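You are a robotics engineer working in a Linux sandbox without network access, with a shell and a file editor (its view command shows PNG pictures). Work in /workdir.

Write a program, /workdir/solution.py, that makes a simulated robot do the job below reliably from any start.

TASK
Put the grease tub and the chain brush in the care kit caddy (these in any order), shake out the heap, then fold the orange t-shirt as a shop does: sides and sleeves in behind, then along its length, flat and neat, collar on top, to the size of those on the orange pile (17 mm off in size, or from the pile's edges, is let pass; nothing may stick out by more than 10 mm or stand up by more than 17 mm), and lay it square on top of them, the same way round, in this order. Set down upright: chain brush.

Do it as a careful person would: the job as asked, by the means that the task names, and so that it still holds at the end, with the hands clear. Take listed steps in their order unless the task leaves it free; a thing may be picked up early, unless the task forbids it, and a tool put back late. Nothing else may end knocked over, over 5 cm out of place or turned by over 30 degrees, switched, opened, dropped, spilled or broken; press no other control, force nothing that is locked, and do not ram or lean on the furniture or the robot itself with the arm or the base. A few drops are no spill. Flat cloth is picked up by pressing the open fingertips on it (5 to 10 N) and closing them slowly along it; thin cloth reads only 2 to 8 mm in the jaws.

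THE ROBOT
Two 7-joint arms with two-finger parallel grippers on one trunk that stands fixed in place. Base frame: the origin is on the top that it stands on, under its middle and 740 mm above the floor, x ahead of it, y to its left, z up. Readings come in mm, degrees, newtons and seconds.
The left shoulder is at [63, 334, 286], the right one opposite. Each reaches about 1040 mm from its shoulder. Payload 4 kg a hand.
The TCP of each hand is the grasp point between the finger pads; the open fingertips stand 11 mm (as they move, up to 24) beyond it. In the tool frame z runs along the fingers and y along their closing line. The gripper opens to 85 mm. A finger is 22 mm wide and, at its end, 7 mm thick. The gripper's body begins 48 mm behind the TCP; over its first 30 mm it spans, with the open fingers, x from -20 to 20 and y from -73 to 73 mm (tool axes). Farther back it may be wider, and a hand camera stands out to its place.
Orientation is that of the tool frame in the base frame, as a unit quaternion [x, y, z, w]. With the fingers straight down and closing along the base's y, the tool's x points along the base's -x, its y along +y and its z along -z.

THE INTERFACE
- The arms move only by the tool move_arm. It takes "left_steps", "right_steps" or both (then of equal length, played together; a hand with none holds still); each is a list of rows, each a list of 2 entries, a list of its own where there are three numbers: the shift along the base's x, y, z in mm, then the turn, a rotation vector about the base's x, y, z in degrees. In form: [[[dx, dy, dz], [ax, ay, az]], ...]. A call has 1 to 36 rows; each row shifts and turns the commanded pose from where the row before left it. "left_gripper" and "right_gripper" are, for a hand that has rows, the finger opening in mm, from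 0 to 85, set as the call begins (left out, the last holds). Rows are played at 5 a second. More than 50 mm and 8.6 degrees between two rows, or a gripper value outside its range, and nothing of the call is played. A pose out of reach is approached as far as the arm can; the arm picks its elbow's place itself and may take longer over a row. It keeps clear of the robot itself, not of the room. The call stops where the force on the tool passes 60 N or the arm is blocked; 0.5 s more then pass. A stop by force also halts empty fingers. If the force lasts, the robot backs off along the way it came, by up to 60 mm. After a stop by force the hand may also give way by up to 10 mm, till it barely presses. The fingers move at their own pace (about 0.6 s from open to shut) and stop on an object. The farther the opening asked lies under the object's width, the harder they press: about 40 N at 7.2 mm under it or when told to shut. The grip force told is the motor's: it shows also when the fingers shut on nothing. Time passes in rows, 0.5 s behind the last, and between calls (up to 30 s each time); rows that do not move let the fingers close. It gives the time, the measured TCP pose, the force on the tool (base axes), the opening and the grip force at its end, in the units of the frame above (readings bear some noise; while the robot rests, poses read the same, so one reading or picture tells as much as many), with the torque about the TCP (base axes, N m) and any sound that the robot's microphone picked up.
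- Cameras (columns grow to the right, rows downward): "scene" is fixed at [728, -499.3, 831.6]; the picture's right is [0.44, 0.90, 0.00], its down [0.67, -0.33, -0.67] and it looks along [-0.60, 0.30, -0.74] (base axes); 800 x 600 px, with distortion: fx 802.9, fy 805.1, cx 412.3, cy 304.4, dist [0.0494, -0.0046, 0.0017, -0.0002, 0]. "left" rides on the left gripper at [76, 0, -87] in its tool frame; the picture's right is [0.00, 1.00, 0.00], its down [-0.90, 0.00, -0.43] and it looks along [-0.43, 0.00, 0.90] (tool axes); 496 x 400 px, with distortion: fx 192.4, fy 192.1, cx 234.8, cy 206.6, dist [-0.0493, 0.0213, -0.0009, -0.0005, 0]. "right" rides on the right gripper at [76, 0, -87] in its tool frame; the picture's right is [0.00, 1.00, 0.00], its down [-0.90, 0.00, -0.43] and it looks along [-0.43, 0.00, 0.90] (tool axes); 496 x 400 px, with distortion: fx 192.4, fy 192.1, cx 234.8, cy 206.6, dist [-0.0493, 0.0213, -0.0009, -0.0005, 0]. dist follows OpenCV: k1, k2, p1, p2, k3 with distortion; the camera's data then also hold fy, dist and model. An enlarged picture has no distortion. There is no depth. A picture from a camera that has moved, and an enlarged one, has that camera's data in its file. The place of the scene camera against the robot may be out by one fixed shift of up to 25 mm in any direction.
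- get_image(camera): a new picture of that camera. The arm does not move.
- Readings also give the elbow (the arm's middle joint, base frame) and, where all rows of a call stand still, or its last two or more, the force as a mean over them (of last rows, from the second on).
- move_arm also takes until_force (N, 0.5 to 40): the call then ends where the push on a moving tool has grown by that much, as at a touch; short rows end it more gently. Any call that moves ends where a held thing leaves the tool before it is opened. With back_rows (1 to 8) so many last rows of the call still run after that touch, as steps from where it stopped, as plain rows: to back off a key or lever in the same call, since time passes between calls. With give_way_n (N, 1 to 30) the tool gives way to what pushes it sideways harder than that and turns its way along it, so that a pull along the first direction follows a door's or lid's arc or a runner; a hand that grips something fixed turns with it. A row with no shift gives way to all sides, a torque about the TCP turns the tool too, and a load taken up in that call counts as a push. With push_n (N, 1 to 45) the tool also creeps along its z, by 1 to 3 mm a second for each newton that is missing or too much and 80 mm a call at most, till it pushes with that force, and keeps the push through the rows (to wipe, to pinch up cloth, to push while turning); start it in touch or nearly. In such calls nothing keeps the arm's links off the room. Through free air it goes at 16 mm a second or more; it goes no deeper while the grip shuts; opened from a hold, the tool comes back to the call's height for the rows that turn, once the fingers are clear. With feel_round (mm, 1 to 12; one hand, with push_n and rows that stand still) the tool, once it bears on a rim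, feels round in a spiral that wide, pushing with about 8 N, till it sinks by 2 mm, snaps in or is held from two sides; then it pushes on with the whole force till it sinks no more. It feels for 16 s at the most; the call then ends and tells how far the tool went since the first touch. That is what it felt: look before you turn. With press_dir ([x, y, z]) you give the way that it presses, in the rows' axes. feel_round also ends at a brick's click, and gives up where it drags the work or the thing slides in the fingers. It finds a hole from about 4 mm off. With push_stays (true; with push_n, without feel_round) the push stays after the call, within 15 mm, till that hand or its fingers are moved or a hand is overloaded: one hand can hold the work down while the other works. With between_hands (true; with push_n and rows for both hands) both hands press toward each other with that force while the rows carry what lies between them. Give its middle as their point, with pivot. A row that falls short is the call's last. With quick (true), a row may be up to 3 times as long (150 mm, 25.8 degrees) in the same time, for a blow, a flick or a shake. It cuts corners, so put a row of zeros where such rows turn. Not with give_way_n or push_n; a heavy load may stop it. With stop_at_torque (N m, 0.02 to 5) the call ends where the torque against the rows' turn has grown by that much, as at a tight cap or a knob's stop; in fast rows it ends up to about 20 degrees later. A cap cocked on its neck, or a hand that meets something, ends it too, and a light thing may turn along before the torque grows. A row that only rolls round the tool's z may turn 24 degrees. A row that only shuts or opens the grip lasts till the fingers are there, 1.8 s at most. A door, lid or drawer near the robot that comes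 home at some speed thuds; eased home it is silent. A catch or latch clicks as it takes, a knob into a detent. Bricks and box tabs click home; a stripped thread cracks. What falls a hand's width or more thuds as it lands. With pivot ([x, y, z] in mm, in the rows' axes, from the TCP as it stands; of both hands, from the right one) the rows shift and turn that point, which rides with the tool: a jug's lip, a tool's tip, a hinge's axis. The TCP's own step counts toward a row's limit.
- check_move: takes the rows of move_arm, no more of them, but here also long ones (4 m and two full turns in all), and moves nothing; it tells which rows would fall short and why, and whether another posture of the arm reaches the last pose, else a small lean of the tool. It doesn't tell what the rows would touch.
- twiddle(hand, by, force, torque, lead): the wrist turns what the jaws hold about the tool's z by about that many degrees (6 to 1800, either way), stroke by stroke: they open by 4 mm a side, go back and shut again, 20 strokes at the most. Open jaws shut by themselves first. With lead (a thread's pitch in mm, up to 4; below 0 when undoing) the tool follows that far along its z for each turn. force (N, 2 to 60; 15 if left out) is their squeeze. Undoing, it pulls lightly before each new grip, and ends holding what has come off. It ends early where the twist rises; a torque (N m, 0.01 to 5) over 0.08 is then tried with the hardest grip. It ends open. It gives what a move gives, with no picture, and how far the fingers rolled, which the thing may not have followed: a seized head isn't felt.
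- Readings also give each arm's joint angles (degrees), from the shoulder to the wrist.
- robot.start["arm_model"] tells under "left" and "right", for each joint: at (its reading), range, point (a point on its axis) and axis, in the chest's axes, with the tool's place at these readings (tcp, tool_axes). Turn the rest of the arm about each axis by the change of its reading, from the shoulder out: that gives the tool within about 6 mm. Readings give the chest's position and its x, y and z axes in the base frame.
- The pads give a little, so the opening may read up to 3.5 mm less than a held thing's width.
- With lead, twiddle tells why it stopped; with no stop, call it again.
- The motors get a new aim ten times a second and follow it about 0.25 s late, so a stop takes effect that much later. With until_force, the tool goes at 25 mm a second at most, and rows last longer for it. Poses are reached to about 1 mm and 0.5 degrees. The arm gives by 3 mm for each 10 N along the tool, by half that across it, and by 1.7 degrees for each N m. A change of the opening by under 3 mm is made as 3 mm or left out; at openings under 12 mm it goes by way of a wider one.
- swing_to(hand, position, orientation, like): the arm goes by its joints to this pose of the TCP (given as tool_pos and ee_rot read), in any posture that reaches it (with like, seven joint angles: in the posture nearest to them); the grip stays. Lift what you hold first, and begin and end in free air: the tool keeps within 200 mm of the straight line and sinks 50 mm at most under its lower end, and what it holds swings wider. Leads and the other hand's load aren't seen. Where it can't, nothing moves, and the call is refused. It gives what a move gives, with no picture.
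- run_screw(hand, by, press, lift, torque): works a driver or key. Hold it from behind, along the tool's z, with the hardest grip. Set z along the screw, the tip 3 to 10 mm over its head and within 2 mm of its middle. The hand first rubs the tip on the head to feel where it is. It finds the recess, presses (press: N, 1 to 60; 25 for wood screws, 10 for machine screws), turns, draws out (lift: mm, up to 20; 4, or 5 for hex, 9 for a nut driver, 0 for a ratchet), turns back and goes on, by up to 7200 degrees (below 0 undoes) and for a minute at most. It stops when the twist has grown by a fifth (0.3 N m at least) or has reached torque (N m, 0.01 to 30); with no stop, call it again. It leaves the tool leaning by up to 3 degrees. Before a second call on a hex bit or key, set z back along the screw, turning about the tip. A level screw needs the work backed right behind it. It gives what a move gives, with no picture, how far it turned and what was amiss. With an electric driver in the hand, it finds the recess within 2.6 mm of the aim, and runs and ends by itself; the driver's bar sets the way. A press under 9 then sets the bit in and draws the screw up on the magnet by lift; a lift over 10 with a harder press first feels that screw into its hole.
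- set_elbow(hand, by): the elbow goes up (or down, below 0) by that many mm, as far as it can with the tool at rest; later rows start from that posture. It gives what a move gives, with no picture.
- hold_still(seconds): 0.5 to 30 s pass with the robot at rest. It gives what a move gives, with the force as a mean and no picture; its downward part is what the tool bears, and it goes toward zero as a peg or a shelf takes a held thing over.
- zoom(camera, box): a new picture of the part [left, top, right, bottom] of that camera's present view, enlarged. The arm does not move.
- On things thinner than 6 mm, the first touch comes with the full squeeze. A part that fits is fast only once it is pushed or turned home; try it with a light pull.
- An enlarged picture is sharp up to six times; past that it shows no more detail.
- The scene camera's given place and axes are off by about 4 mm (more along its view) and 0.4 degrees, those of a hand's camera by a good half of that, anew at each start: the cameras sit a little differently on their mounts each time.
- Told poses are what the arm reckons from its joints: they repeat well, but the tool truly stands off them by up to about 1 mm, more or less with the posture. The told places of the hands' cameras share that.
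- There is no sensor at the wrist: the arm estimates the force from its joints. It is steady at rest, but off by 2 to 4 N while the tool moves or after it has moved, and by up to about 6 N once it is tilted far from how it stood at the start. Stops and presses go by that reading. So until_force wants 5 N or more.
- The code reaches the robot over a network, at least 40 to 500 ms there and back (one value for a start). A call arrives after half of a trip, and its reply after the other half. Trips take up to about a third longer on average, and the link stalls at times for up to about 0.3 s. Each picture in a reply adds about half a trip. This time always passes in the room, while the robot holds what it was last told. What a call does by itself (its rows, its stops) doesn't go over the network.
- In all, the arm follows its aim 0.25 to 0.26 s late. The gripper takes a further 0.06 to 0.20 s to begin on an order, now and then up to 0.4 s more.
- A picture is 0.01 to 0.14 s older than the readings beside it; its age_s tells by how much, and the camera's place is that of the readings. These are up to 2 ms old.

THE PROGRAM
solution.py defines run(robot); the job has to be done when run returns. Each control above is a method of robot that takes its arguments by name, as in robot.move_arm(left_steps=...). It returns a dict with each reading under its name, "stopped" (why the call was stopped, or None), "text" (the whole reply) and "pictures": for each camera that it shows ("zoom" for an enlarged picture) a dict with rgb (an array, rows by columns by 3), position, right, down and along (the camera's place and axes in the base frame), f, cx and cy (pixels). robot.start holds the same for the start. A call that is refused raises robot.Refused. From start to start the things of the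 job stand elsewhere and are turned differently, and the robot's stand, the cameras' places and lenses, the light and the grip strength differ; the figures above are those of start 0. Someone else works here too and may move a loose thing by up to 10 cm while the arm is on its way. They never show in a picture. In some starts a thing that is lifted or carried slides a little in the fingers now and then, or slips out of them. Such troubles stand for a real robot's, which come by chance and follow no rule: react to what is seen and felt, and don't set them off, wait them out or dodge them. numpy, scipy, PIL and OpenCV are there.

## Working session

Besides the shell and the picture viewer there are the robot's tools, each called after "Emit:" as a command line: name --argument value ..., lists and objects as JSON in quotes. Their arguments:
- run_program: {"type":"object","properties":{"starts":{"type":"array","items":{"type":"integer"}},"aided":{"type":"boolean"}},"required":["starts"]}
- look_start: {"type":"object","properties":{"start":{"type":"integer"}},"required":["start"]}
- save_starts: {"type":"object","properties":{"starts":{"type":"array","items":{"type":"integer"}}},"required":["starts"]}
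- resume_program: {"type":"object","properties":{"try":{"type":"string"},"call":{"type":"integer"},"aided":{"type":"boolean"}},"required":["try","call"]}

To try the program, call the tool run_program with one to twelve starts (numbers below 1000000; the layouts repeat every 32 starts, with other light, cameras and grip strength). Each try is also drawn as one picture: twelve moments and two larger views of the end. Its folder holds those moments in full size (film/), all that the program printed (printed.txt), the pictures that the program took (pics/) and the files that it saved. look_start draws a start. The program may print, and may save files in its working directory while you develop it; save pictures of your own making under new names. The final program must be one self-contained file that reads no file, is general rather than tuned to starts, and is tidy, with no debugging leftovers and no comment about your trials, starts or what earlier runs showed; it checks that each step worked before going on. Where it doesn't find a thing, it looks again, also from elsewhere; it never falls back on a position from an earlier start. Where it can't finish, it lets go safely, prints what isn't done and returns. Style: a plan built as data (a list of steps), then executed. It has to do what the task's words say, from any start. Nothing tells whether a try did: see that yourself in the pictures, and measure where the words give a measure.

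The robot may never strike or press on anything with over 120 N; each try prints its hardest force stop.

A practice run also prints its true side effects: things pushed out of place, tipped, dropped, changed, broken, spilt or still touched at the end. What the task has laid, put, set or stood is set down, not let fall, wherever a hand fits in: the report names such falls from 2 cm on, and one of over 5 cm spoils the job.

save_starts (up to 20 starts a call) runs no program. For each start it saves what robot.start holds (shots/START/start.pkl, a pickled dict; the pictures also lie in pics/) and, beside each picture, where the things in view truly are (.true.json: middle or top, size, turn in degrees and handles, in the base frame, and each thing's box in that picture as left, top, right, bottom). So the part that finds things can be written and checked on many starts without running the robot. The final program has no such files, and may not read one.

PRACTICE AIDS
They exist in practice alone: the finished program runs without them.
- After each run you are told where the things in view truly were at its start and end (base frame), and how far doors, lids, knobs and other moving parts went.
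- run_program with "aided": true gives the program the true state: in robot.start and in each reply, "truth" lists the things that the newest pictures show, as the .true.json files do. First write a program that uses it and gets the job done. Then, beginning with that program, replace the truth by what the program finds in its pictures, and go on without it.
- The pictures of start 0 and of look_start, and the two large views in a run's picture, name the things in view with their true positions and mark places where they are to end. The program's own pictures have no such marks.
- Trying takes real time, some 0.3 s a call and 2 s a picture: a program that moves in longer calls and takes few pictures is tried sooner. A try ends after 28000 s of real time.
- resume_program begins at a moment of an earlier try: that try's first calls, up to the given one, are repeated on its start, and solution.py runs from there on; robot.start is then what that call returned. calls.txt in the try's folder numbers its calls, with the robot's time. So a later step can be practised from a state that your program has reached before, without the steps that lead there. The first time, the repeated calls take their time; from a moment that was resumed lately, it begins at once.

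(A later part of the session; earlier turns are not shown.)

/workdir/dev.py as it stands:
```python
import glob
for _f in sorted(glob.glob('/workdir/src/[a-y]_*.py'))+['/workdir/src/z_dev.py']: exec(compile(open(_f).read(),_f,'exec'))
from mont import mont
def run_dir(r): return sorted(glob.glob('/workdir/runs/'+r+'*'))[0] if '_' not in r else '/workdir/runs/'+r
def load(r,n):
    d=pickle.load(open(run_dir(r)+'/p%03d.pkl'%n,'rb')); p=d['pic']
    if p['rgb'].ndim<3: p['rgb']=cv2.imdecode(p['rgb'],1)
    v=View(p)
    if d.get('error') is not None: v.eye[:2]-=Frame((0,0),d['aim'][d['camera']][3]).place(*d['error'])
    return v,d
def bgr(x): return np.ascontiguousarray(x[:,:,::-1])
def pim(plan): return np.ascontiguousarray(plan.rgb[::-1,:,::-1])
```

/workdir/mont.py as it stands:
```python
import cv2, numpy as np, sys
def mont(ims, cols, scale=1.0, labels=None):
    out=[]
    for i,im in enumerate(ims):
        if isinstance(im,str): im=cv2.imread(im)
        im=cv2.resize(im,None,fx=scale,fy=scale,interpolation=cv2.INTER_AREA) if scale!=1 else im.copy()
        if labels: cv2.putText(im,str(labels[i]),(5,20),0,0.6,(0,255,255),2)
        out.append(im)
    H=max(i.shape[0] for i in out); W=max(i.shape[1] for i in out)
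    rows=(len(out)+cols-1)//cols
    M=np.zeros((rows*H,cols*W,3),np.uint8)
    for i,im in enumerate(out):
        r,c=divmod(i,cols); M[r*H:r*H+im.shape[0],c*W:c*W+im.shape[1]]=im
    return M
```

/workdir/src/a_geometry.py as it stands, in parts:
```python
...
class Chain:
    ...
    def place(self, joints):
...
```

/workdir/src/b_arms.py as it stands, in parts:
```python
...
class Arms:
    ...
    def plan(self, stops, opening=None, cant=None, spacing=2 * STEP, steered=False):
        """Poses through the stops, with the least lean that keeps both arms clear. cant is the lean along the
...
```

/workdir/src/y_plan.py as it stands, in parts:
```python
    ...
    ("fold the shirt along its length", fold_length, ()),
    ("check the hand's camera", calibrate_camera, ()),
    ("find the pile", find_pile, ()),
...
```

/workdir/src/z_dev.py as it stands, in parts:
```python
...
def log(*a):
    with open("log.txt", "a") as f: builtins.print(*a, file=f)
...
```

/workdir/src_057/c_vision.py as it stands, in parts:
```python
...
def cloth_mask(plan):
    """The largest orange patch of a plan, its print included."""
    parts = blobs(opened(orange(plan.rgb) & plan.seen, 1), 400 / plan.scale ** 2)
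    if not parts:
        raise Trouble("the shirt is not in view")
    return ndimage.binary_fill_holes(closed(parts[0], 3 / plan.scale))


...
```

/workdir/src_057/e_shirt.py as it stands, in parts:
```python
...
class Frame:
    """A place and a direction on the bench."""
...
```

```bash
cd /workdir && python3 pk.py 059 0.9 && cp v/a.png v/pk59.png && python3 fin.py 059 && cp v/a.png v/fin59.png
```

```text
059_start0 TROUBLE the cloth has slipped from the fingers
  1  L 257 2.1 7.6 y -110(-116).. 92 len 208 top 63 -> x -105.. 86 (-113.. 88) y -108(-116).. 95 len 211 top 40 med 26 neck -34, 59 hem  82  63
  4  L 243 6.8 7.2 y -114(-115)..103 len 218 top 60 -> x  -88.. 92 ( -90.. 93) y -119(-121)..110 len 231 top 34 med 23 neck -11,105 hem  49  52
  5  L 256 5.9 6.4 y -125(-139).. 99 len 238 top 47 -> x  -72.. 93 ( -87..104) y -126(-139)..101 len 240 top 47 med 23 neck -30, 73 hem  37 -49
  8  L 248 4.8 7.8 y -139(-139)..107 len 246 top 45 -> x  -97.. 74 (-107.. 80) y -139(-139).. 94 len 233 top 38 med 20 neck  -6, 97 hem -32  22
 11  L 252 7.3 7.3 y -113(-115)..128 len 243 top 40 -> x  -82.. 96 ( -86..102) y -115(-117)..134 len 251 top 28 med 18 neck   9,121 hem  62  48
059_start12 TROUBLE stopped in row 8 (left hand): the arm was blocked (upper arm on something outside); the commanded pose is now the measured one
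 13  L 253 4.9 7.3 y -117(-127)..110 len 237 top 55 -> x  -91.. 80 (-104.. 86) y -127(-139)..109 len 248 top 40 med 26 neck -27,107 hem -28  35
059_start16 TROUBLE the cloth has slipped from the fingers
 19  L 251 5.5 8.8 y -113(-124)..105 len 229 top 54 -> x  -88.. 73 ( -92.. 83) y -121(-126)..124 len 250 top 40 med 23 neck  -7,122 hem  -4  47/workdir/fin.py:21: RuntimeWarning: All-NaN slice encountered
  xs=[np.median(f(np.where(m,X,np.nan)[60:220],1)) for f in (np.nanmin,np.nanmax)]; fold=np.nanmedian(np.nanmin(np.where(m,Y,np.nan)[:,65:185],0))
Traceback (most recent call last):
  File "/workdir/fin.py", line 23, in <module>
    out.append('x %4d..%3d (%4d..%3d) y %4d(%4d)..%3d len %d top %d med %d neck %3d,%3d hem %3d %3d'%(*xs,X[m].min(),X[m].max(),fold,Y[m].min(),Y[m].max(),Y[m].max()-Y[m].min(),s['top_z']-62,np.median(H[m])-62,*C[4],C[0,1],C[1,1]))
               ~~~~~~~~~~~~~~~~~~~~~~~~~~~~~~~~~~~~~~~~~~~~~~~~~~~~~~~~~~~~~~~~~~~~~~~~~~~~~~~~~~~~~^~~~~~~~~~~~~~~~~~~~~~~~~~~~~~~~~~~~~~~~~~~~~~~~~~~~~~~~~~~~~~~~~~~~~~~~~~~~~~~~~~~~~~~~~~~~~~~~~~~~~~~~~~~~~~~~~~~~~~~~~~~~~~~~~~
ValueError: cannot convert float NaN to integer
```

View /workdir/v/pk59.png

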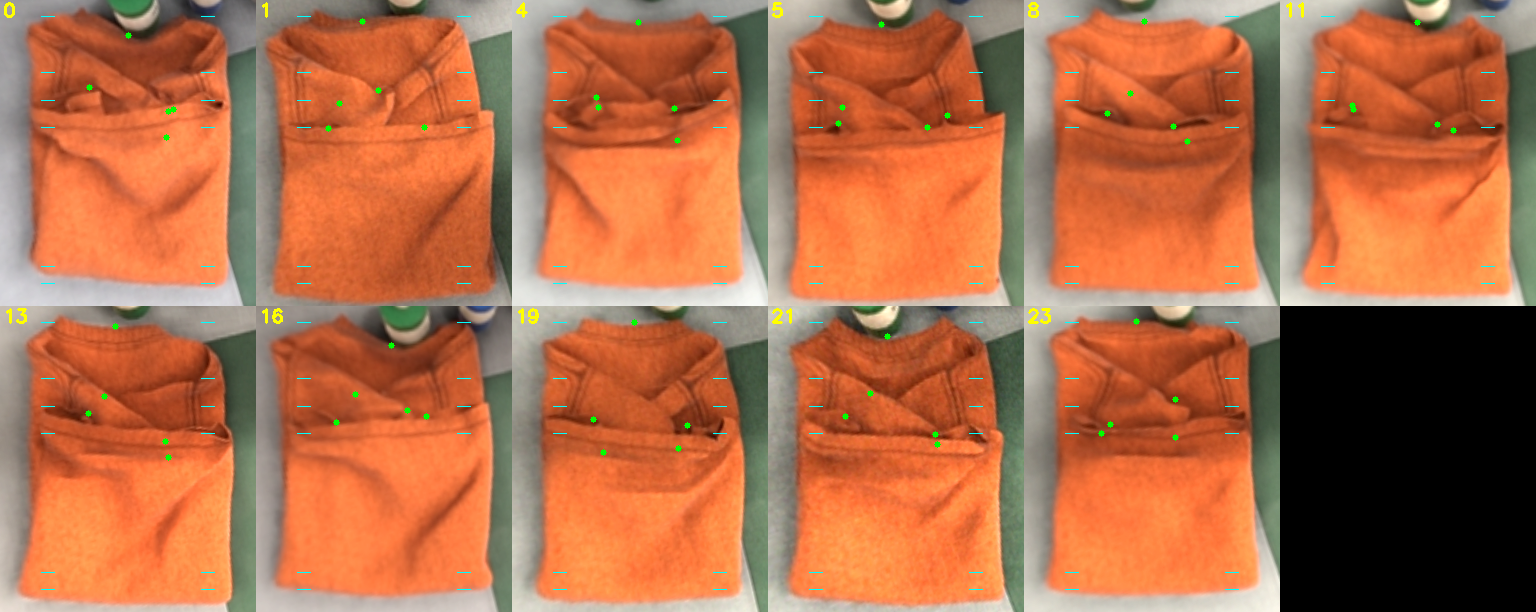

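```bash
cd /workdir && diff src_057/h_fold.py src/h_fold.py; diff src_057/i_pile.py src/i_pile.py; diff src_057/d_handling.py src/d_handling.py; python3 pk.py 057 0.9
```

```text
7c7
< FOLDED_WIDTH = 186.0
---
> FOLDED_WIDTH, FOLDED_LENGTH = 186.0, 241.0
88,89c88,89
<     take_edges(arms, spots, {hand: -side * shirt.across for hand in HANDS})
<     allowance = {"left": 17, "right": 9}
---
>     take_edges(arms, spots, {hand: -side * shirt.across for hand in HANDS}, least=1.2, from_outside=DEV["still"])
>     allowance = {"left": 14, "right": 9} if DEV["still"] else {"left": 17, "right": 11}
96a97,106
> def spare_length(job, hand):
>     """By how much the shirt is still too long on the side on which a hand holds its hem."""
>     centre = job.shirt.place(0, -240)
>     plan = job.arms.look(hand).plan(centre - 130, centre + 130, 20)
>     own = job.shirt.own(plan.grid[opened(orange(plan.rgb) & plan.seen, 2)]) * [1 if hand == "left" else -1, 1]
>     fold = np.median([own[abs(own[:, 0] - x) < 4, 1].min(initial=-230) for x in range(30, 75, 5)])
>     log("fold", hand, fold.round()) #DEV
>     return np.clip(6 - fold - FOLDED_LENGTH, 0, 22)
> 
> 
109c119
<     turn_over(arms, {hand: np.array([*shirt.place(x, -66 + hem - y), 26, yaws[hand]]) for hand, (x, y) in grips.items()},
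---
>     turn_over(arms, {hand: np.array([*shirt.place(x, -118 + hem - y), 26, yaws[hand]]) for hand, (x, y) in grips.items()},
110a121
>     arms.go(arms.plan({hand: [moved(arms.aim[hand][:4], 2 * spare_length(job, hand) * shirt.along)] for hand in HANDS}), step=10)
113a125,136
> 
> 
> def calibrate_camera(job):
>     """Looks at the shirt twice from one place, with the hand turned half round: what differs is the camera's own error."""
>     arms, centre, seen = job.arms, job.shirt.place(0, -115), []
>     arms.camera_error["left"] = np.zeros(2)
>     for yaw in (90, -90):
>         arms.travel({"left": [*(centre - CAMERA_OUT * toward(yaw)), 420 - CAMERA_UP, yaw]})
>         plan = close_look(arms, "left", centre - 165, centre + 165, 15)
>         seen.append(plan.grid[cloth_mask(plan)].mean(0))
>     arms.camera_error["left"] = np.clip(Frame(seen[1], 90).own(seen[0]) / 2, -8, 8)
>     log("camera error", arms.camera_error["left"].round(1)) #DEV
49,50c49,50
<     for gap in (*np.linspace(opening, 15, 5)[1:], 0):
<         by = (opening - 15) / 8 - 0.5 if gap else 3
---
>     for gap in (*np.linspace(opening, 15, 6)[1:], 0):
>         by = (opening - 15) / 10 - 0.5 if gap else 3
63c63
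<     inner, width = top - 72, places[1] - places[0]
---
>     inner, width = edge - 82, places[1] - places[0]
94c94
<     try:
---
>     with contextlib.suppress(OutOfReach):
96,98c96,97
<     except Trouble as trouble:
<         log("stroke short", trouble) #DEV
<     arms.steer({hand: [moved(arms.aim[hand][:4], up=55)] for hand in HANDS}, step=25)
---
>     with contextlib.suppress(OutOfReach):
>         arms.steer({hand: [moved(arms.aim[hand][:4], -10 * pile.along, 50)] for hand in HANDS}, step=25)
```

View /workdir/v/a.png

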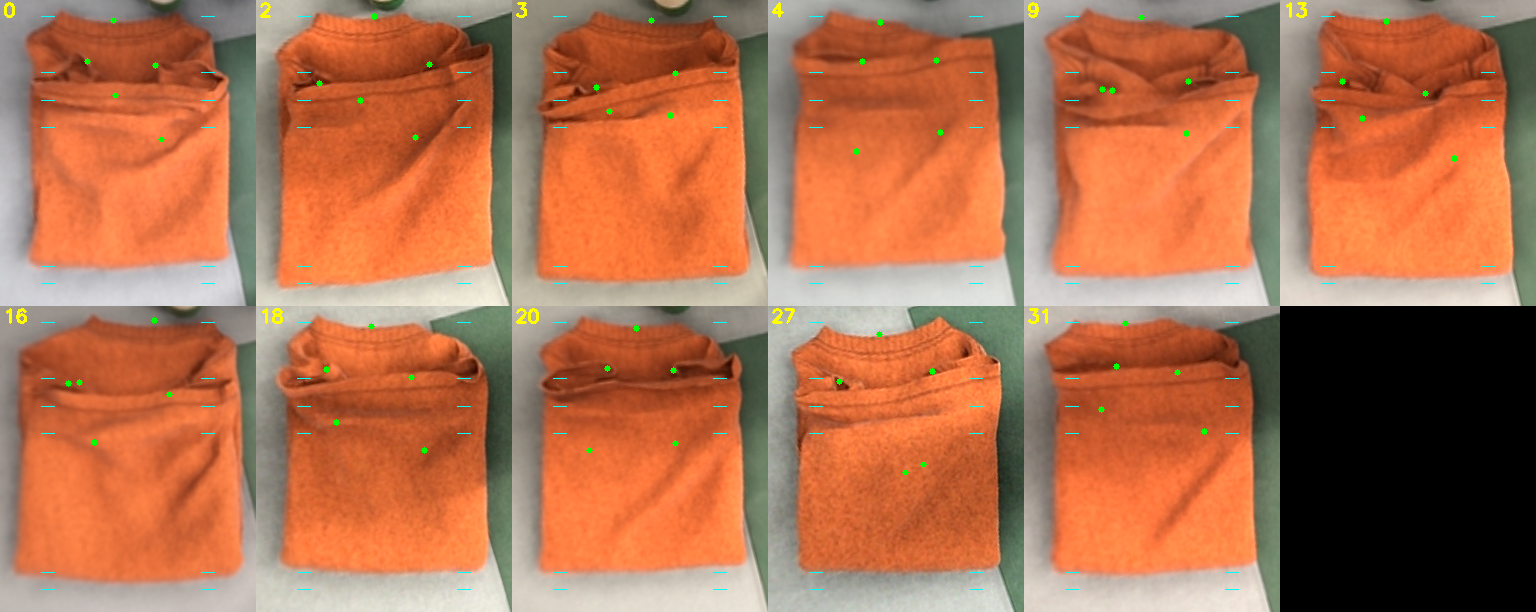

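```bash
cd /workdir && sed -i 's/xs=\[np.median(f(/xs=[np.nanmedian(f(/' fin.py && python3 fin.py 057 2>/dev/null && cp v/a.png v/fin57.png; python3 fin.py 059 2>/dev/null | tail -2; cp v/a.png v/fin59.png; for s in 0 2 3 4 9 13 16 18 20 27 31; do echo -n "$s: "; awk '/== fold the shirt along/{f=1} /== find the pile/{f=0} f' runs/057_start$s/log.txt | grep -E "^#[0-9]+ [lr] " | awk '{print}' | grep -E "gap [0-4]\.[0-9]" | sed -n '3,4p' | sed -E 's/^#[0-9]+ ([lr]).*(\[-?[0-9]+, -?[0-9]+, -?[0-9]+, -?[0-9]+, -?[0-9]+, -?[0-9]+\]).*gap ([0-9.]+).*/\1 \2 \3/' | tr '\n' ' '; grep -o "L [0-9]*" runs/057_start$s/log.txt; done
```

```text
057_start0 TROUBLE a pose was out of reach
  2  L 237 5.5 6.7 y -103(-104)..113 len 217 top 45 -> x  -92.. 96 ( -98..101) y -104(-107)..113 len 220 top 40 med 27 neck  -4, 93 hem  85  75
  3  L 238 6.7 4.9 y  -87( -93)..129 len 222 top 47 -> x  -91.. 98 ( -92.. 99) y  -89( -96)..130 len 226 top 33 med 27 neck   4,120 hem  73  71
  4  L 223 6.5 7.2 y -101(-115).. 94 len 209 top 45 -> x  -92.. 92 (-103.. 95) y -104(-121).. 94 len 215 top 33 med 24 neck  -4, 84 hem  69  77
  9  L 232 7.6 7.6 y -104(-106)..104 len 210 top 47 -> x  -84.. 96 ( -86.. 99) y -107(-109)..108 len 217 top 37 med 23 neck -15,106 hem  75  68
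 13  L 234 6.6 6.6 y -121(-123).. 97 len 220 top 41 -> x  -89.. 86 ( -91.. 96) y -126(-128).. 94 len 222 top 32 med 24 neck -27, 90 hem  47  49
 16  L 232 6.9 7.5 y  -89( -93)..118 len 211 top 42 -> x  -91..107 ( -94..125) y  -91( -94)..119 len 213 top 42 med 18 neck  31,102 hem  67  87
 18  L 225 9.2 8.8 y -105(-109)..115 len 224 top 52 -> x  -93.. 91 ( -96.. 95) y -109(-111)..113 len 224 top 32 med 21 neck -20,102 hem  78  77
 20  L 224 8.1 8.8 y -106(-107).. 93 len 200 top 47 -> x  -87.. 88 ( -89.. 94) y  -87(-108).. 96 len 204 top 33 med 20 neck  -6, 91 hem  89  84
057_start21 TROUBLE the load has slipped from the fingers
 27  L 224 7.1 7.5 y -105(-108)..101 len 209 top 54 -> x  -85.. 91 ( -91.. 96) y  -97(-106).. 92 len 198 top 35 med 26 neck -13, 75 hem  77  50
 31  L 225 7.6 8.4 y -109(-111)..101 len 212 top 47 -> x  -86.. 87 ( -92.. 93) y  -88(-107).. 95 len 202 top 35 med 26 neck -30, 90 hem  73  75
 21  L 253 7.7 7.3 y   17( -58)..140 len 198 top 54 -> x -124..-39 (-124.. 28) y   17( -63)..123 len 186 top 32 med 21 neck -36,131 hem  48  75
 23  L 245 7.1 6.3 y  -71( -76)..140 len 216 top 60 -> x  -95.. 80 (-102.. 84) y  -78( -89)..140 len 229 top 40 med 20 neck  -8, 63 hem 134 131
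0: r [-78, 185, 10, 253, 0, 4] 2.9 l [291, 227, 25, 73, -16, -9] 2.9 L 224
2: l [7, 330, 11, 72, -13, -3] 1.9 r [-43, 183, 9, 252, 0, 0] 1.9 L 237
3: l [-34, 330, 11, 74, -18, 0] 2.3 r [-83, 183, 10, 254, 0, 4] 3.2 L 238
4: l [-2, 314, 11, 76, -17, -5] 2.5 r [-43, 170, 10, 256, 0, 0] 3.6 L 223
9: r [-43, 180, 10, 251, 2, 3] 3.3 l [318, 213, 27, 71, -6, -11] 2.0 L 232
13: l [4, 315, 11, 73, -11, -7] 2.1 r [-41, 176, 11, 252, 2, 4] 2.4 L 234
16: l [-23, 351, 10, 75, -17, 4] 2.4 r [-75, 198, 11, 254, 0, 8] 2.4 L 232
18: l [365, 222, 26, 73, -9, -9] 3.2 L 225
20: r [-33, 173, 9, 256, 0, 0] 4.0 l [335, 233, 26, 75, -10, -9] 3.2 L 224
27: r [37, 177, 11, 249, 2, 4] 3.1 l [398, 195, 26, 68, -6, -11] 2.7 L 224
31: l [1, 313, 11, 72, -16, -9] 3.6 r [-42, 175, 11, 252, 2, 3] 4.1 L 225
```

View /workdir/v/fin57.png

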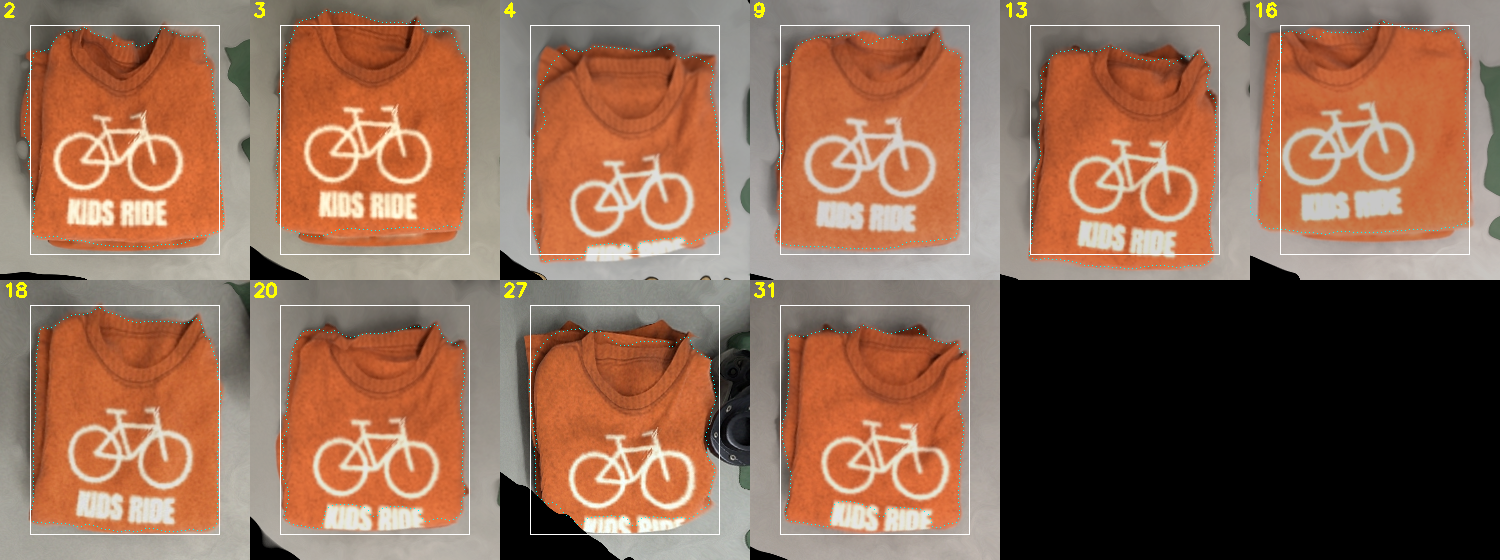

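View /workdir/v/fin59.png

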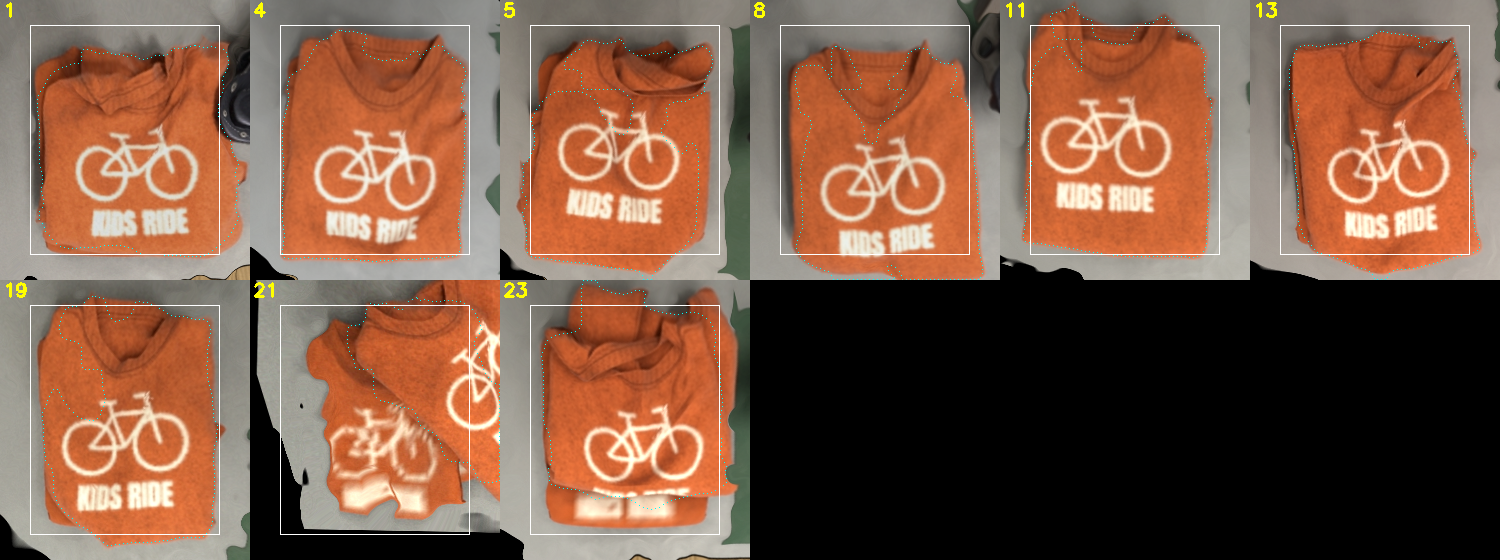

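```bash
cd /workdir && python3 - <<'E'
from dev import *
import re
L=open('runs/057_start9/log.txt').read(); P=[int(x) for x in re.findall(r'^PILE (\d+)',L,re.M)]
for t in load('057_start9',P[-1]+4)[1]['truth']: 
    if 'shirt' in t['name'] or 'folded' in t['name']: print(t)
E
awk '/^shoulders/{f=1} /== lay the shirt on/{f=0} f' runs/057_start9/log.txt | cut -c1-130 | tail -20; echo; tail -12 runs/059_start12/log.txt | cut -c1-220; grep -E "^frame|^grips" runs/059_start12/log.txt
```

```text
{'name': 'orange t-shirt', 'centre': [-227.0, 228.0, 75.0], 'corners': [[-91.0, 228.0, 78.0], [-199.0, 354.0, 63.0], [-357.0, 258.0, 70.0], [-263.0, 108.0, 77.0]], 'top_z': 99.0, 'own_corners': [[-171.0, 294.0, 68.0], [-145.0, 232.0, 69.0], [-230.0, 259.0, 69.0], [-168.0, 225.0, 80.0]], 'lies_open': 0.27, 'neck': [-119.0, 265.0, 72.0]}
{'name': 'folded orange t-shirt', 'centre': [-220.0, 227.0, 52.0], 'size': [189.0, 229.0, 21.0], 'yaw': -61.0, 'tilt': 0, 'foot_top_z': [42.0, 62.0]}
{'name': 'folded orange t-shirt', 'centre': [-208.0, 227.0, 31.0], 'size': [189.0, 229.0, 21.0], 'yaw': -60.0, 'tilt': 0, 'foot_top_z': [18.0, 43.0]}
{'name': 'folded orange t-shirt', 'centre': [-218.0, 230.0, 10.0], 'size': [189.0, 229.0, 21.0], 'yaw': -62.0, 'tilt': 0, 'foot_top_z': [-2.0, 22.0]}
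#138 r  3 r  2 t289.8 [348, 220, 131, 254, -7, -11] e0.7 F [0, -2, 2] gap 24.1  sw-41 q 0 47 -57 90 31 74 146 
#139 l  2 r  1 t291.2 [302, 55, 130, -106, 0, 0] e0.5 F [-2, 0, -1] gap 65.7  sw1 q 68 38 -1 79 0 61 81 
#139 r  2 r  1 t291.2 [349, 220, 130, 254, -7, -12] e0.3 F [0, -2, 2] gap 66.0  sw-41 q 0 47 -57 90 31 75 146 
#140 l  3 r  2 t292.8 [308, 68, 40, -106, 0, 0] e0.5 F [0, -1, -1] gap 65.7  sw1 q 67 45 0 84 0 49 83 
#140 r  3 r  2 t292.8 [345, 205, 41, 254, -6, -23] e0.6 F [-1, 0, 2] gap 66.0  sw-42 q 7 60 -50 85 34 78 144 
#141 l  5 r 14 t294.9 [307, 68, -1, -106, -1, 0] e6.7 F [-1, 0, 12] gap 68.6  sw1 q 66 50 0 85 0 45 82 TIGHT {'things': (9, 5)}
#141 r  5 r 14 t294.9 [343, 206, 2, 255, -7, -23] e5.2 F [-2, -3, 14] gap 66.7  sw-42 q 8 63 -48 85 36 74 144 
#142 l  1 r 11 t296.2 [303, 70, -1, -106, 0, 0] e3.8 F [0, -1, 6] gap 55.4  sw1 q 66 49 -1 87 0 42 82 
#142 r  1 r 11 t296.2 [338, 209, 4, 255, -7, -23] e4.8 F [-3, -2, 12] gap 54.1  sw-43 q 8 63 -48 85 36 74 144 
#143 l  1 r 16 t298.0 [299, 71, 0, -106, 0, 0] e4.3 F [2, -1, 5] gap 42.9  sw1 q 66 48 -1 88 0 42 82 
#143 r  1 r 16 t298.0 [333, 209, 5, 254, -7, -23] e3.3 F [-2, -2, 10] gap 39.9  sw-42 q 9 63 -48 85 36 74 143 
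#144 l  1 r 15 t299.3 [293, 73, 3, -106, 0, 0] e5.0 F [3, 0, 6] gap 30.4  sw1 q 67 47 0 89 1 42 82 
#144 r  1 r 15 t299.3 [328, 210, 5, 254, -6, -23] e2.1 F [0, -1, 8] gap 34.0  sw-42 q 10 63 -48 85 36 74 142 
#145 l  1 r 19 t300.9 [289, 74, 8, -106, 1, 0] e9.7 F [1, -1, 11] gap 16.8  sw1 q 67 46 -1 91 1 41 82 
#145 r  1 r 19 t300.9 [323, 212, 9, 254, -6, -23] e4.9 F [1, -2, 15] gap 15.5  sw-42 q 10 63 -48 85 35 75 142 
#146 l  1 r 15 t302.2 [287, 74, 9, -106, 1, 0] e10.8 F [2, -1, 15] gap 7.6  sw1 q 66 46 -1 92 1 40 82 
#146 r  1 r 15 t302.2 [321, 213, 9, 254, -6, -23] e5.2 F [2, -3, 14] gap 7.6  sw-42 q 11 62 -48 85 36 74 141 
layers 7.6 7.6
#147 l 16 r 50 t307.0 [134, 117, 240, -106, 0, 0] e0.9 F [-2, 0, -2] gap 7.3  sw1 q 66 10 -4 103 0 65 79 
#147 r 16 r 50 t307.0 [173, 253, 240, 254, -12, -21] e0.3 F [0, -3, 1] gap 7.3  sw-45 q 23 49 -58 64 19 97 134 

#71 r  2 r 12 t174.9 [235, -22, 12, -16, 13, -13] e1.4 F [-2, 0, -1] gap 4.0  sw1 q 73 32 4 139 9 24 -139 
#72 l 12 r 32 t178.4 [-48, 195, 13, -16, -9, 16] e1.3 F [-1, 2, 1] gap 2.5  sw23 q 59 38 -36 140 46 36 -76 TIGHT {'joints': (3, 0)}
#72 r 12 r 32 t178.4 [284, 152, 15, -16, 0, 0] e0.7 F [-2, 1, 2] gap 4.0  sw-1 q 42 32 0 125 0 22 -105 
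#73 l  2 r 11 t180.0 [-48, 195, 13, -16, -9, 16] e1.0 F [-1, 2, 1] gap 24.3  sw23 q 59 38 -36 140 47 36 -76 
#73 r  2 r 11 t180.0 [285, 153, 15, -16, 0, 0] e0.8 F [-1, 2, 0] gap 23.9  sw-1 q 42 32 0 125 0 22 -105 
#74 l  3 r  9 t181.3 [-41, 217, 18, -16, -9, 16] e0.9 F [-3, 2, 0] gap 24.3  sw22 q 54 36 -36 141 47 36 -73 
#74 r  3 r  9 t181.3 [290, 174, 14, -16, 0, 0] e0.1 F [-1, 0, 1] gap 23.9  sw-1 q 41 34 0 121 0 24 -104 
   > the left upper arm leant on something, up to 22 N
   > stopped in row 8 (left hand): the arm was blocked (upper arm on something outside); the commanded pose is now the measured one
#75 l 16 r 13 t184.6 [-2, 213, 177, -31, -1, 1] e278.6 F [-1, -2, 1] gap 24.3  sw20 q -31 16 -107 132 19 55 -12 TIGHT {'wall': (-22, 7)}
#75 r 16 r 13 t184.6 [323, 129, 168, -9, 0, 0] e230.8 F [-2, 2, -2] gap 23.9  sw0 q 35 10 0 118 0 50 -89 
TROUBLE stopped in row 8 (left hand): the arm was blocked (upper arm on something outside); the commanded pose is now the measured one
frame [370. 139.] -14.8 misfit [1.  1.8 2.4]
frame [363. 129.] -16.1 misfit [1.2 3.  4.1]
grips -1 [[148.0, -413.0], [196.0, -82.0]] [92. 93.] 0
```

```bash
cd /workdir && for d in runs/04[0-9]_start* runs/05[0-9]_start*; do if grep -q TROUBLE $d/log.txt 2>/dev/null; then echo "$d | $(grep -E '^==' $d/log.txt | tail -1 | cut -c4-40) | $(grep TROUBLE $d/log.txt | cut -c9-90 | tr '\n' ';')"; fi; done; for r in 040 041 042 043 044 045 046 047 048 049 050 051 052 053 054 055 056 057 059; do echo -n "$r:$(ls -d runs/${r}_start* 2>/dev/null | wc -l) "; done; echo; python3 pm.py 059; cat pm.py
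```

```text
runs/053_start0 | lay the shirt on the pile call 133 pi | stopped in row 7 (right hand): the held thing left the tool; the commanded pose is;a pose was out of reach;
runs/053_start1 | lay the shirt on the pile call 121 pi | a pose was out of reach;
runs/053_start13 | fold the shirt along its length call  | the cloth has slipped from the fingers;
runs/053_start14 | pat the shirt flat call 155 pic 31 | the fingers met something on their way to the grease tub;
runs/053_start16 | lay the shirt on the pile call 122 pi | a pose was out of reach;
runs/053_start18 | lay the shirt on the pile call 123 pi | a pose was out of reach;
runs/053_start2 | lay the shirt on the pile call 118 pi | a pose was out of reach;
runs/053_start20 | lay the shirt on the pile call 119 pi | a pose was out of reach;
runs/053_start3 | lay the shirt on the pile call 124 pi | a pose was out of reach;
runs/054_start1 | stretch the sleeves call 73 pic 17 | stopped in row 1 (right hand): the held thing left the tool; the commanded pose is;
runs/054_start10 | fold the first side in call 81 pic 19 | stopped in row 5 (left hand): the arm was blocked (upper arm on something outside);
runs/054_start11 | fold the second side in call 94 pic 2 | stopped in row 4 (left hand): the arm was blocked (upper arm on something outside);
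runs/054_start5 | open the heap call 31 pic 8 | stopped in row 18 (right hand): the held thing left the tool; the commanded pose i;
runs/054_start6 | fold the first side in call 84 pic 19 | a pose was out of reach;
runs/055_start10 | fold the shirt along its length call  | a pose was out of reach;
runs/055_start11 | pat the shirt flat call 185 pic 33 | the chain brush is not in the jaws;a pose was out of reach;
runs/055_start5 | pat the shirt flat call 185 pic 33 | the chain brush is not in the jaws;
runs/055_start6 | pat the shirt flat call 182 pic 30 | a pose was out of reach;
runs/056_start31 | stretch the sleeves call 53 pic 11 | the load has slipped from the fingers;
runs/057_start0 | lay the shirt on the pile call 150 pi | a pose was out of reach;
runs/057_start21 | fold the second side in call 99 pic 2 | the load has slipped from the fingers;
runs/057_start4 | pat the shirt flat call 201 pic 32 | the chain brush is not in the jaws;
runs/059_start0 | lift the folded shirt call 115 pic 26 | the cloth has slipped from the fingers;
runs/059_start12 | fold the first side in call 65 pic 13 | stopped in row 8 (left hand): the arm was blocked (upper arm on something outside);
runs/059_start16 | lift the folded shirt call 119 pic 26 | the cloth has slipped from the fingers;
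040:1 041:1 042:1 043:1 044:1 045:1 046:1 047:1 048:1 049:1 050:1 051:1 052:1 053:12 054:12 055:12 056:12 057:12 059:12 
1 at [-190.  -76.] 81 mine [  3. 101.] 1.0 moved [0. 0.] [0. 0.] | l y-56 z71 l(1, 0) F2; r y-60 z74 l(0, -31) F7; l y4 z74 l(1, 0) F0; r y5 z86 l(-8, -29) F0;
4 at [-250.  -83.] 92 mine [  1. 108.] 0.5 moved [-0.  4.] [-0.  4.] | l y-60 z73 l(0, 0) F6; r y-59 z73 l(-15, -26) F5; l y6 z72 l(0, 0) F0; r y6 z85 l(-21, -21) F0;
5 at [-225.  -69.] 92 mine [  2. 108.] 0.8 moved [0. 0.] [0. 0.] | l y-71 z73 l(0, 0) F3; r y-69 z73 l(-12, -21) F1; l y4 z74 l(0, 0) F-1; r y4 z85 l(-12, -21) F-2;
8 at [-221.  -49.] 65 mine [  2. 102.] 0.8 moved [0. 0.] [-1.  7.] | l y-62 z72 l(4, 0) F2; r y-62 z74 l(-8, -30) F5; l y4 z78 l(7, 4) F-2; r y6 z85 l(-8, -29) F-1;
11 at [-271.   22.] 76 mine [  3. 110.] 0.6 moved [-1.  1.] [-1.  1.] | l y-63 z76 l(0, -1) F11; r y-60 z74 l(-21, -22) F4; l y6 z78 l(11, 6) F2; r y5 z78 l(-18, 0) F0;
13 at [-274.  -45.] 75 mine [  2. 108.] 1.0 moved [-1.  1.] [-1.  1.] | l y-60 z71 l(0, 0) F2; r y-60 z73 l(-15, -26) F5; l y5 z74 l(0, 0) F0; r y6 z87 l(-21, -22) F0;
19 at [-269.    3.] 102 mine [  1. 108.] 0.8 moved [1. 1.] [0. 0.] | l y-62 z71 l(0, 0) F1; r y-63 z73 l(-21, -13) F8; l y4 z74 l(0, 0) F0; r y6 z77 l(-24, 0) F-1;
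21 at [-290.  -35.] 108 mine [  3. 108.] 0.8 moved [124.  47.] [132.  47.] | l y-59 z73 l(0, 0) F5; r y-59 z72 l(-21, -12) F-1; l y5 z74 l(0, 0) F2; r y4 z80 l(-23, -6) F0;
23 at [-223.  -76.] 89 mine [ -1. 108.] 0.6 moved [-1.  2.] [-1.  2.] | l y-54 z74 l(4, 0) F2; r y-55 z75 l(-8, -30) F6; l y5 z73 l(0, 0) F0; r y7 z87 l(-15, -26) F-1;
from dev import *
import sys,re
def truth(r,n,f):
    for m in range(n,0,-1):
        ts=[t for t in load(r,m)[1]['truth'] or [] if f(t)]
        if ts: return max(ts,key=lambda t:t['centre'][2])
for d in sorted(glob.glob('runs/%s_start*'%sys.argv[1]),key=lambda d:int(d.split('start')[1])):
    r=d[5:]; L=open(d+'/log.txt').read(); P=[int(x) for x in re.findall(r'^PILE (\d+)',L,re.M)]
    if not P: continue
    S=[eval(l.replace('np.float64','')) for l in open(d+'/states.txt')]; st={s['name']:s for s in S}; pics={m[0]:int(m[1]) for m in re.findall(r'== (.*) call \d+ pic (\d+)',L)}
    Fs=[]
    for n in (pics['lift the folded shirt'],P[0],P[-1]):
        t=truth(r,n,lambda t:t['name'].startswith('folded')); Fs.append(Frame((BENCH.T@t['centre'])[:2],135+t['yaw']))
    mine=Frame(*st['lift the folded shirt']['pile'])
    seg=L[L.index('== lay the shirt on'):L.index('== pat')]
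    g=re.findall(r'#\d+ ([lr]) +(\d+) r.*?\[(.*?)\] e([\d.]+) F \[(.*?)\] gap ([\d.]+)',seg); k=[i for i,x in enumerate(g) if float(x[5])>25][0]
    f=lambda x:'%s y%d z%d l%s F%s'%(x[0],mine.own(eval(x[2])[:2])[1],eval(x[2])[2],eval(x[2])[4:],x[4].split()[-1])
    print(r[9:],'at',Fs[0].origin.round(),round(Fs[0].angle),'mine',Fs[0].own(mine.origin).round(),round(mine.angle-Fs[0].angle,1),'moved',Fs[0].own(Fs[1].origin).round(),Fs[0].own(Fs[2].origin).round(),'|',*[f(x)+';' for x in g[k-2:k]+g[k+2:k+4]])
```

```bash
cd /workdir && cat dev.py && cat > cal.py <<'E'
from dev import *
import sys,re
ims=[]
for s in sys.argv[2:]:
    r='%s_start%s'%(sys.argv[1],s); L=open('runs/'+r+'/log.txt').read(); pics={m[0]:int(m[1]) for m in re.findall(r'== (.*) call \d+ pic (\d+)',L)}
    st={x['name']:x for x in [eval(l.replace('np.float64','')) for l in open('runs/'+r+'/states.txt')]}
    n=pics["check the hand's camera"]; c=Frame(*st["check the hand's camera"]['shirt']).place(0,-115); col=[]
    for k in (2,4):
        p=load(r,n+k)[0].plan(c-165,c+165,15); m=cloth_mask(p); im=bgr(p.rgb).copy()
        cv2.drawContours(im,cv2.findContours(m.astype(np.uint8),cv2.RETR_LIST,cv2.CHAIN_APPROX_NONE)[0],-1,(255,255,0),1); col.append(im[::-1]); print(s,m.sum(),p.grid[m].mean(0).round(1),p.eye.round())
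    ims.append(np.vstack(col))
cv2.imwrite('v/a.png',np.hstack(ims))
E
python3 cal.py 059 1 8 13 16
```

```text
import glob
for _f in sorted(glob.glob('/workdir/src/[a-y]_*.py'))+['/workdir/src/z_dev.py']: exec(compile(open(_f).read(),_f,'exec'))
from mont import mont
def run_dir(r): return sorted(glob.glob('/workdir/runs/'+r+'*'))[0] if '_' not in r else '/workdir/runs/'+r
def load(r,n):
    d=pickle.load(open(run_dir(r)+'/p%03d.pkl'%n,'rb')); p=d['pic']
    if p['rgb'].ndim<3: p['rgb']=cv2.imdecode(p['rgb'],1)
    v=View(p)
    if d.get('error') is not None: v.eye[:2]-=Frame((0,0),d['aim'][d['camera']][3]).place(*d['error'])
    return v,d
def bgr(x): return np.ascontiguousarray(x[:,:,::-1])
def pim(plan): return np.ascontiguousarray(plan.rgb[::-1,:,::-1])
1 29387 [369.5 137.2] [322. 218. 371.]
1 47692 [366.4 174. ] [345. 178. 418.]
8 37897 [304.6 141.6] [249. 181. 385.]
8 43630 [307.9 154.3] [292. 157. 419.]
13 44650 [255.1 157.3] [226. 142. 416.]
13 44665 [256.  146.4] [250. 142. 419.]
16 44567 [244.5 161.6] [232. 170. 419.]
16 44444 [239.4 169.8] [232. 172. 419.]
```

View /workdir/v/a.png

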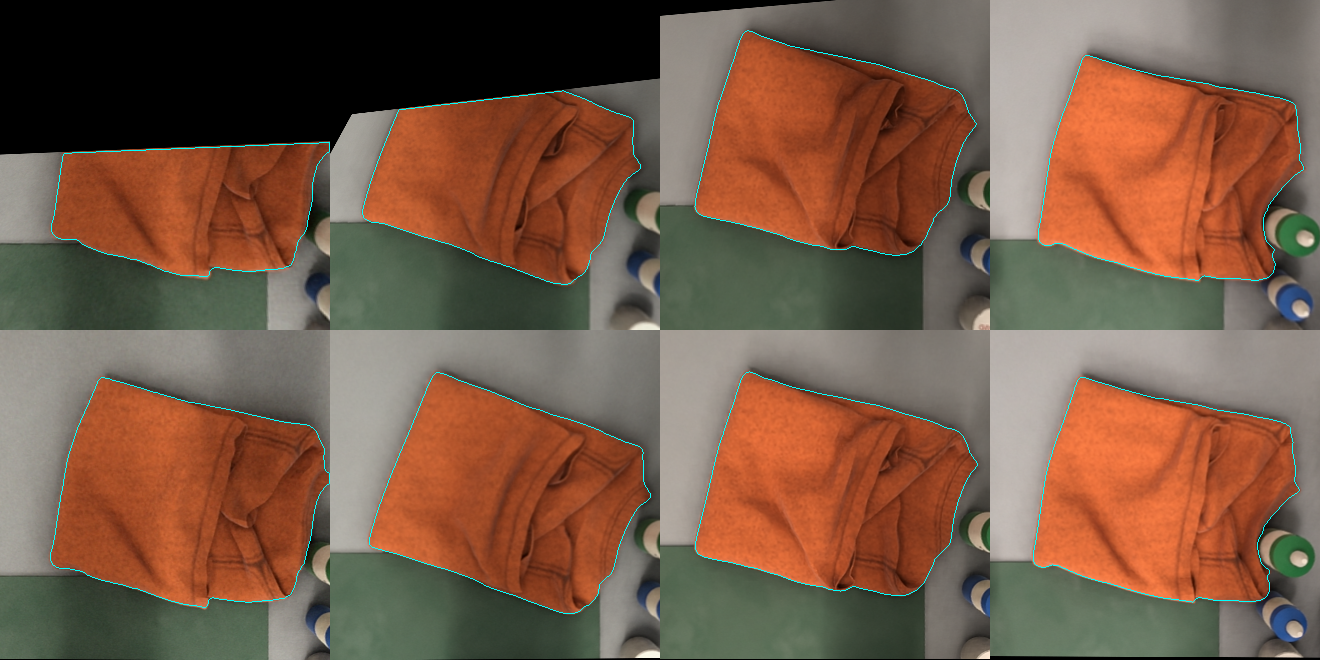

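```bash
cd /workdir && python3 st.py 059 1.9 abcd 1 5 16 13 && cat lf2.py && python3 lf2.py 059
```

```text
from dev import *
import sys,re
for d in sorted(glob.glob('runs/%s_start*'%sys.argv[1]),key=lambda d:int(d.split('start')[1])):
    L=open(d+'/log.txt').read(); S=[eval(l.replace('np.float64','')) for l in open(d+'/states.txt')]
    pics={m[0]:int(m[1]) for m in re.findall(r'== (.*) call \d+ pic (\d+)',L)}; st={s['name']:s for s in S}; name='lift the folded shirt'
    if name not in pics: continue
    F=Frame(*st[name]['shirt']); out=[]
    for n in (pics['fold the shirt along its length'],pics[name]+2):
        t=[t for m in (n,n-1) for t in load(d[5:],m)[1]['truth'] or [] if t['name']=='orange t-shirt'][0]
        C=F.own(np.array([BENCH.T@c for c in t['own_corners']+[t['neck']]])[:,:2]).round().astype(int); out.append('n%3d,%3d h%4d,%4d %4d,%4d'%(*C[4],*C[0],*C[1]))
    seg=L[L.index('== fold the shirt along'):L.index('== find the pile')] if '== find the pile' in L else ''
    g=re.findall(r'#\d+ ([lr]) +\d+ r.*?\[(.*?)\].*gap ([\d.]+)',seg); k=[i for i,x in enumerate(g) if float(x[2])<12]
    print(d[-7:],*out,'|',re.search(r'grips (.*) widths',seg)[1].replace('.0',''),[g[i][2] for i in k[-2:]],[g[i][1].split(', ',4)[4] for i in k[:2]],re.search(r' L [\d.]+',L)[0],'u%d'%F.origin[0])
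_start0 n -3, -4 h -26,-416   32,-417 n  3, -2 h -37, -70   38, -49 | [[70, -417], [-70, -428]] ['3.6', '2.9'] ['-16, -10', '0, 0']  L 238.0 u340
_start1 n  1, -2 h -23,-411   34,-410 n 11, 38 h -44, -58   42, -58 | [[78, -421], [-75, -427]] ['3.2', '2.3'] ['-12, -4', '0, 0']  L 257.0 u455
_start4 n  7,-11 h -19,-416   30,-413 n  7, 16 h -24, -63   46, -52 | [[75, -414], [-72, -420]] ['3.6', '3.6'] ['-16, -9', '0, 0']  L 243.0 u353
_start5 n -1, -2 h -49,-428   41,-421 n 10, 27 h -48, -57   50, -62 | [[75, -425], [-79, -425]] ['3.5', '2.4'] ['-16, -9', '0, 0']  L 256.0 u359
_start8 n  0, -5 h -18,-419   37,-425 n -3, 24 h -25, -71   34, -57 | [[75, -423], [-71, -420]] ['3.0', '4.1'] ['-4, -7', '4, 7']  L 248.0 u402
start11 n -5, -2 h -25,-423   45,-416 n  3, 26 h -21, -64   55, -55 | [[76, -420], [-75, -424]] ['2.9', '2.9'] ['-13, -3', '2, 3']  L 252.0 u366
start13 n 19, -7 h -22,-420   45,-427 n 29, 15 h -23, -85   48, -64 | [[73, -432], [-74, -427]] ['2.1', '3.1'] ['-16, -9', '0, 0']  L 253.0 u359
start16 n-13, -2 h -27,-417   31,-411 n  0,  3 h -38, -57   43, -71 | [[78, -423], [-74, -428]] ['2.4', '2.4'] ['-18, 4', '0, 9']  L 245.0 u340
start19 n  2,  0 h -35,-420   42,-416 n 17, 19 h -38, -70   47, -72 | [[78, -418], [-74, -431]] ['2.4', '2.9'] ['-13, 0', '0, 4']  L 251.0 u366
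start21 n  8,-11 h -23,-414   46,-421 n  9, 21 h -31, -69   50, -49 | [[79, -424], [-76, -424]] ['3.5', '2.8'] ['-11, -7', '0, 0']  L 253.0 u359
start23 n 12, -2 h -20,-413   48,-412 n 14, 31 h -20, -74   47, -70 | [[69, -428], [-71, -422]] ['2.3', '3.1'] ['-13, -3', '4, 7']  L 245.0 u367
```

View /workdir/v/a.png

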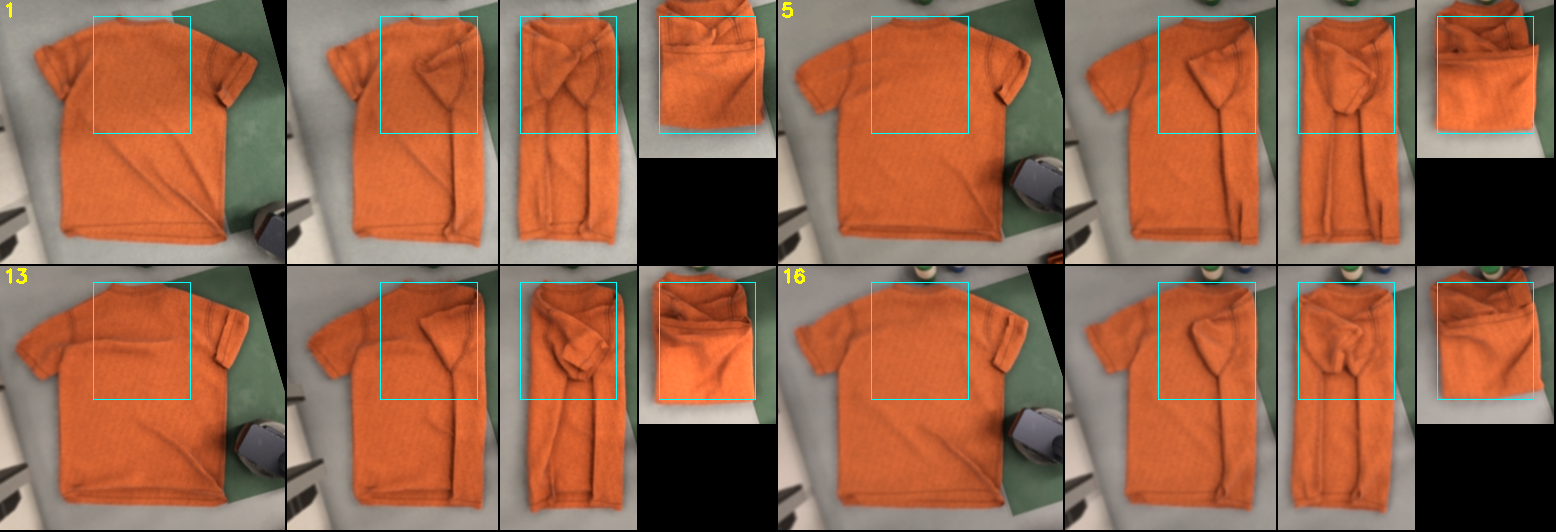

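```bash
cd /workdir && python3 st.py 057 1.45 ef 2 3 4 9 13 16 18 20 27 31 2>/dev/null | cut -c1-60 | paste - - ; for s in 2 9 16; do grep -E "^(pat|PILE)" runs/057_start$s/log.txt | tr '\n' ' '; echo; done
```

```text
057_start2 30 top 45.0 h50,95,99 [34. 44. 46.] corners+neck 	057_start2 42 top 40.0 h50,95,99 [28. 32. 34.] corners+neck 
057_start3 30 top 47.0 h50,95,99 [32. 47. 48.] corners+neck 	057_start3 48 top 33.0 h50,95,99 [28. 32. 32.] corners+neck 
057_start4 34 top 45.0 h50,95,99 [30. 42. 46.] corners+neck 	057_start4 52 top 33.0 h50,95,99 [24. 32. 32.] corners+neck 
057_start9 30 top 47.0 h50,95,99 [28. 36. 38.] corners+neck 	057_start9 36 top 37.0 h50,95,99 [23. 28. 29.] corners+neck 
057_start13 30 top 41.0 h50,95,99 [30. 41. 42.] corners+neck	057_start13 36 top 32.0 h50,95,99 [26. 30. 32.] corners+neck
057_start16 30 top 42.0 h50,95,99 [24. 30. 31.] corners+neck	057_start16 36 top 42.0 h50,95,99 [19. 24. 26.] corners+neck
057_start18 30 top 52.0 h50,95,99 [26. 36. 38.] corners+neck	057_start18 42 top 32.0 h50,95,99 [23. 29. 29.] corners+neck
057_start20 30 top 47.0 h50,95,99 [26. 41. 43.] corners+neck	057_start20 48 top 33.0 h50,95,99 [22. 26. 28.] corners+neck
057_start27 30 top 54.0 h50,95,99 [34. 52. 54.] corners+neck	057_start27 48 top 35.0 h50,95,99 [28. 32. 35.] corners+neck
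057_start31 30 top 47.0 h50,95,99 [33. 46. 47.] corners+neck	057_start31 36 top 35.0 h50,95,99 [26. 30. 32.] corners+neck
PILE 30 pat [  -5. -109.] 45.0 pat [  31. -110.] 45.0 pat [ -35. -129.] 45.0 pat [  28. -146.] 42.0 pat [  66. -119.] 40.0 pat [  -8. -153.] 38.0 pat [ 56. -84.] 38.0 PILE 36 pat [ 40. -15.] 36.0 pat [ 12. -71.] 36.0 pat [ -49. -131.] 35.0 PILE 42 
PILE 30 pat [-55. -18.] 41.0 pat [ -21. -121.] 39.0 pat [  14. -112.] 36.0 pat [ -41. -151.] 35.0 pat [ -57. -118.] 33.0 pat [ -58. -183.] 32.0 pat [  74. -177.] 32.0 PILE 36 
PILE 30 pat [  70. -140.] 32.0 pat [-55. -96.] 30.0 pat [  58. -174.] 30.0 PILE 36 
```

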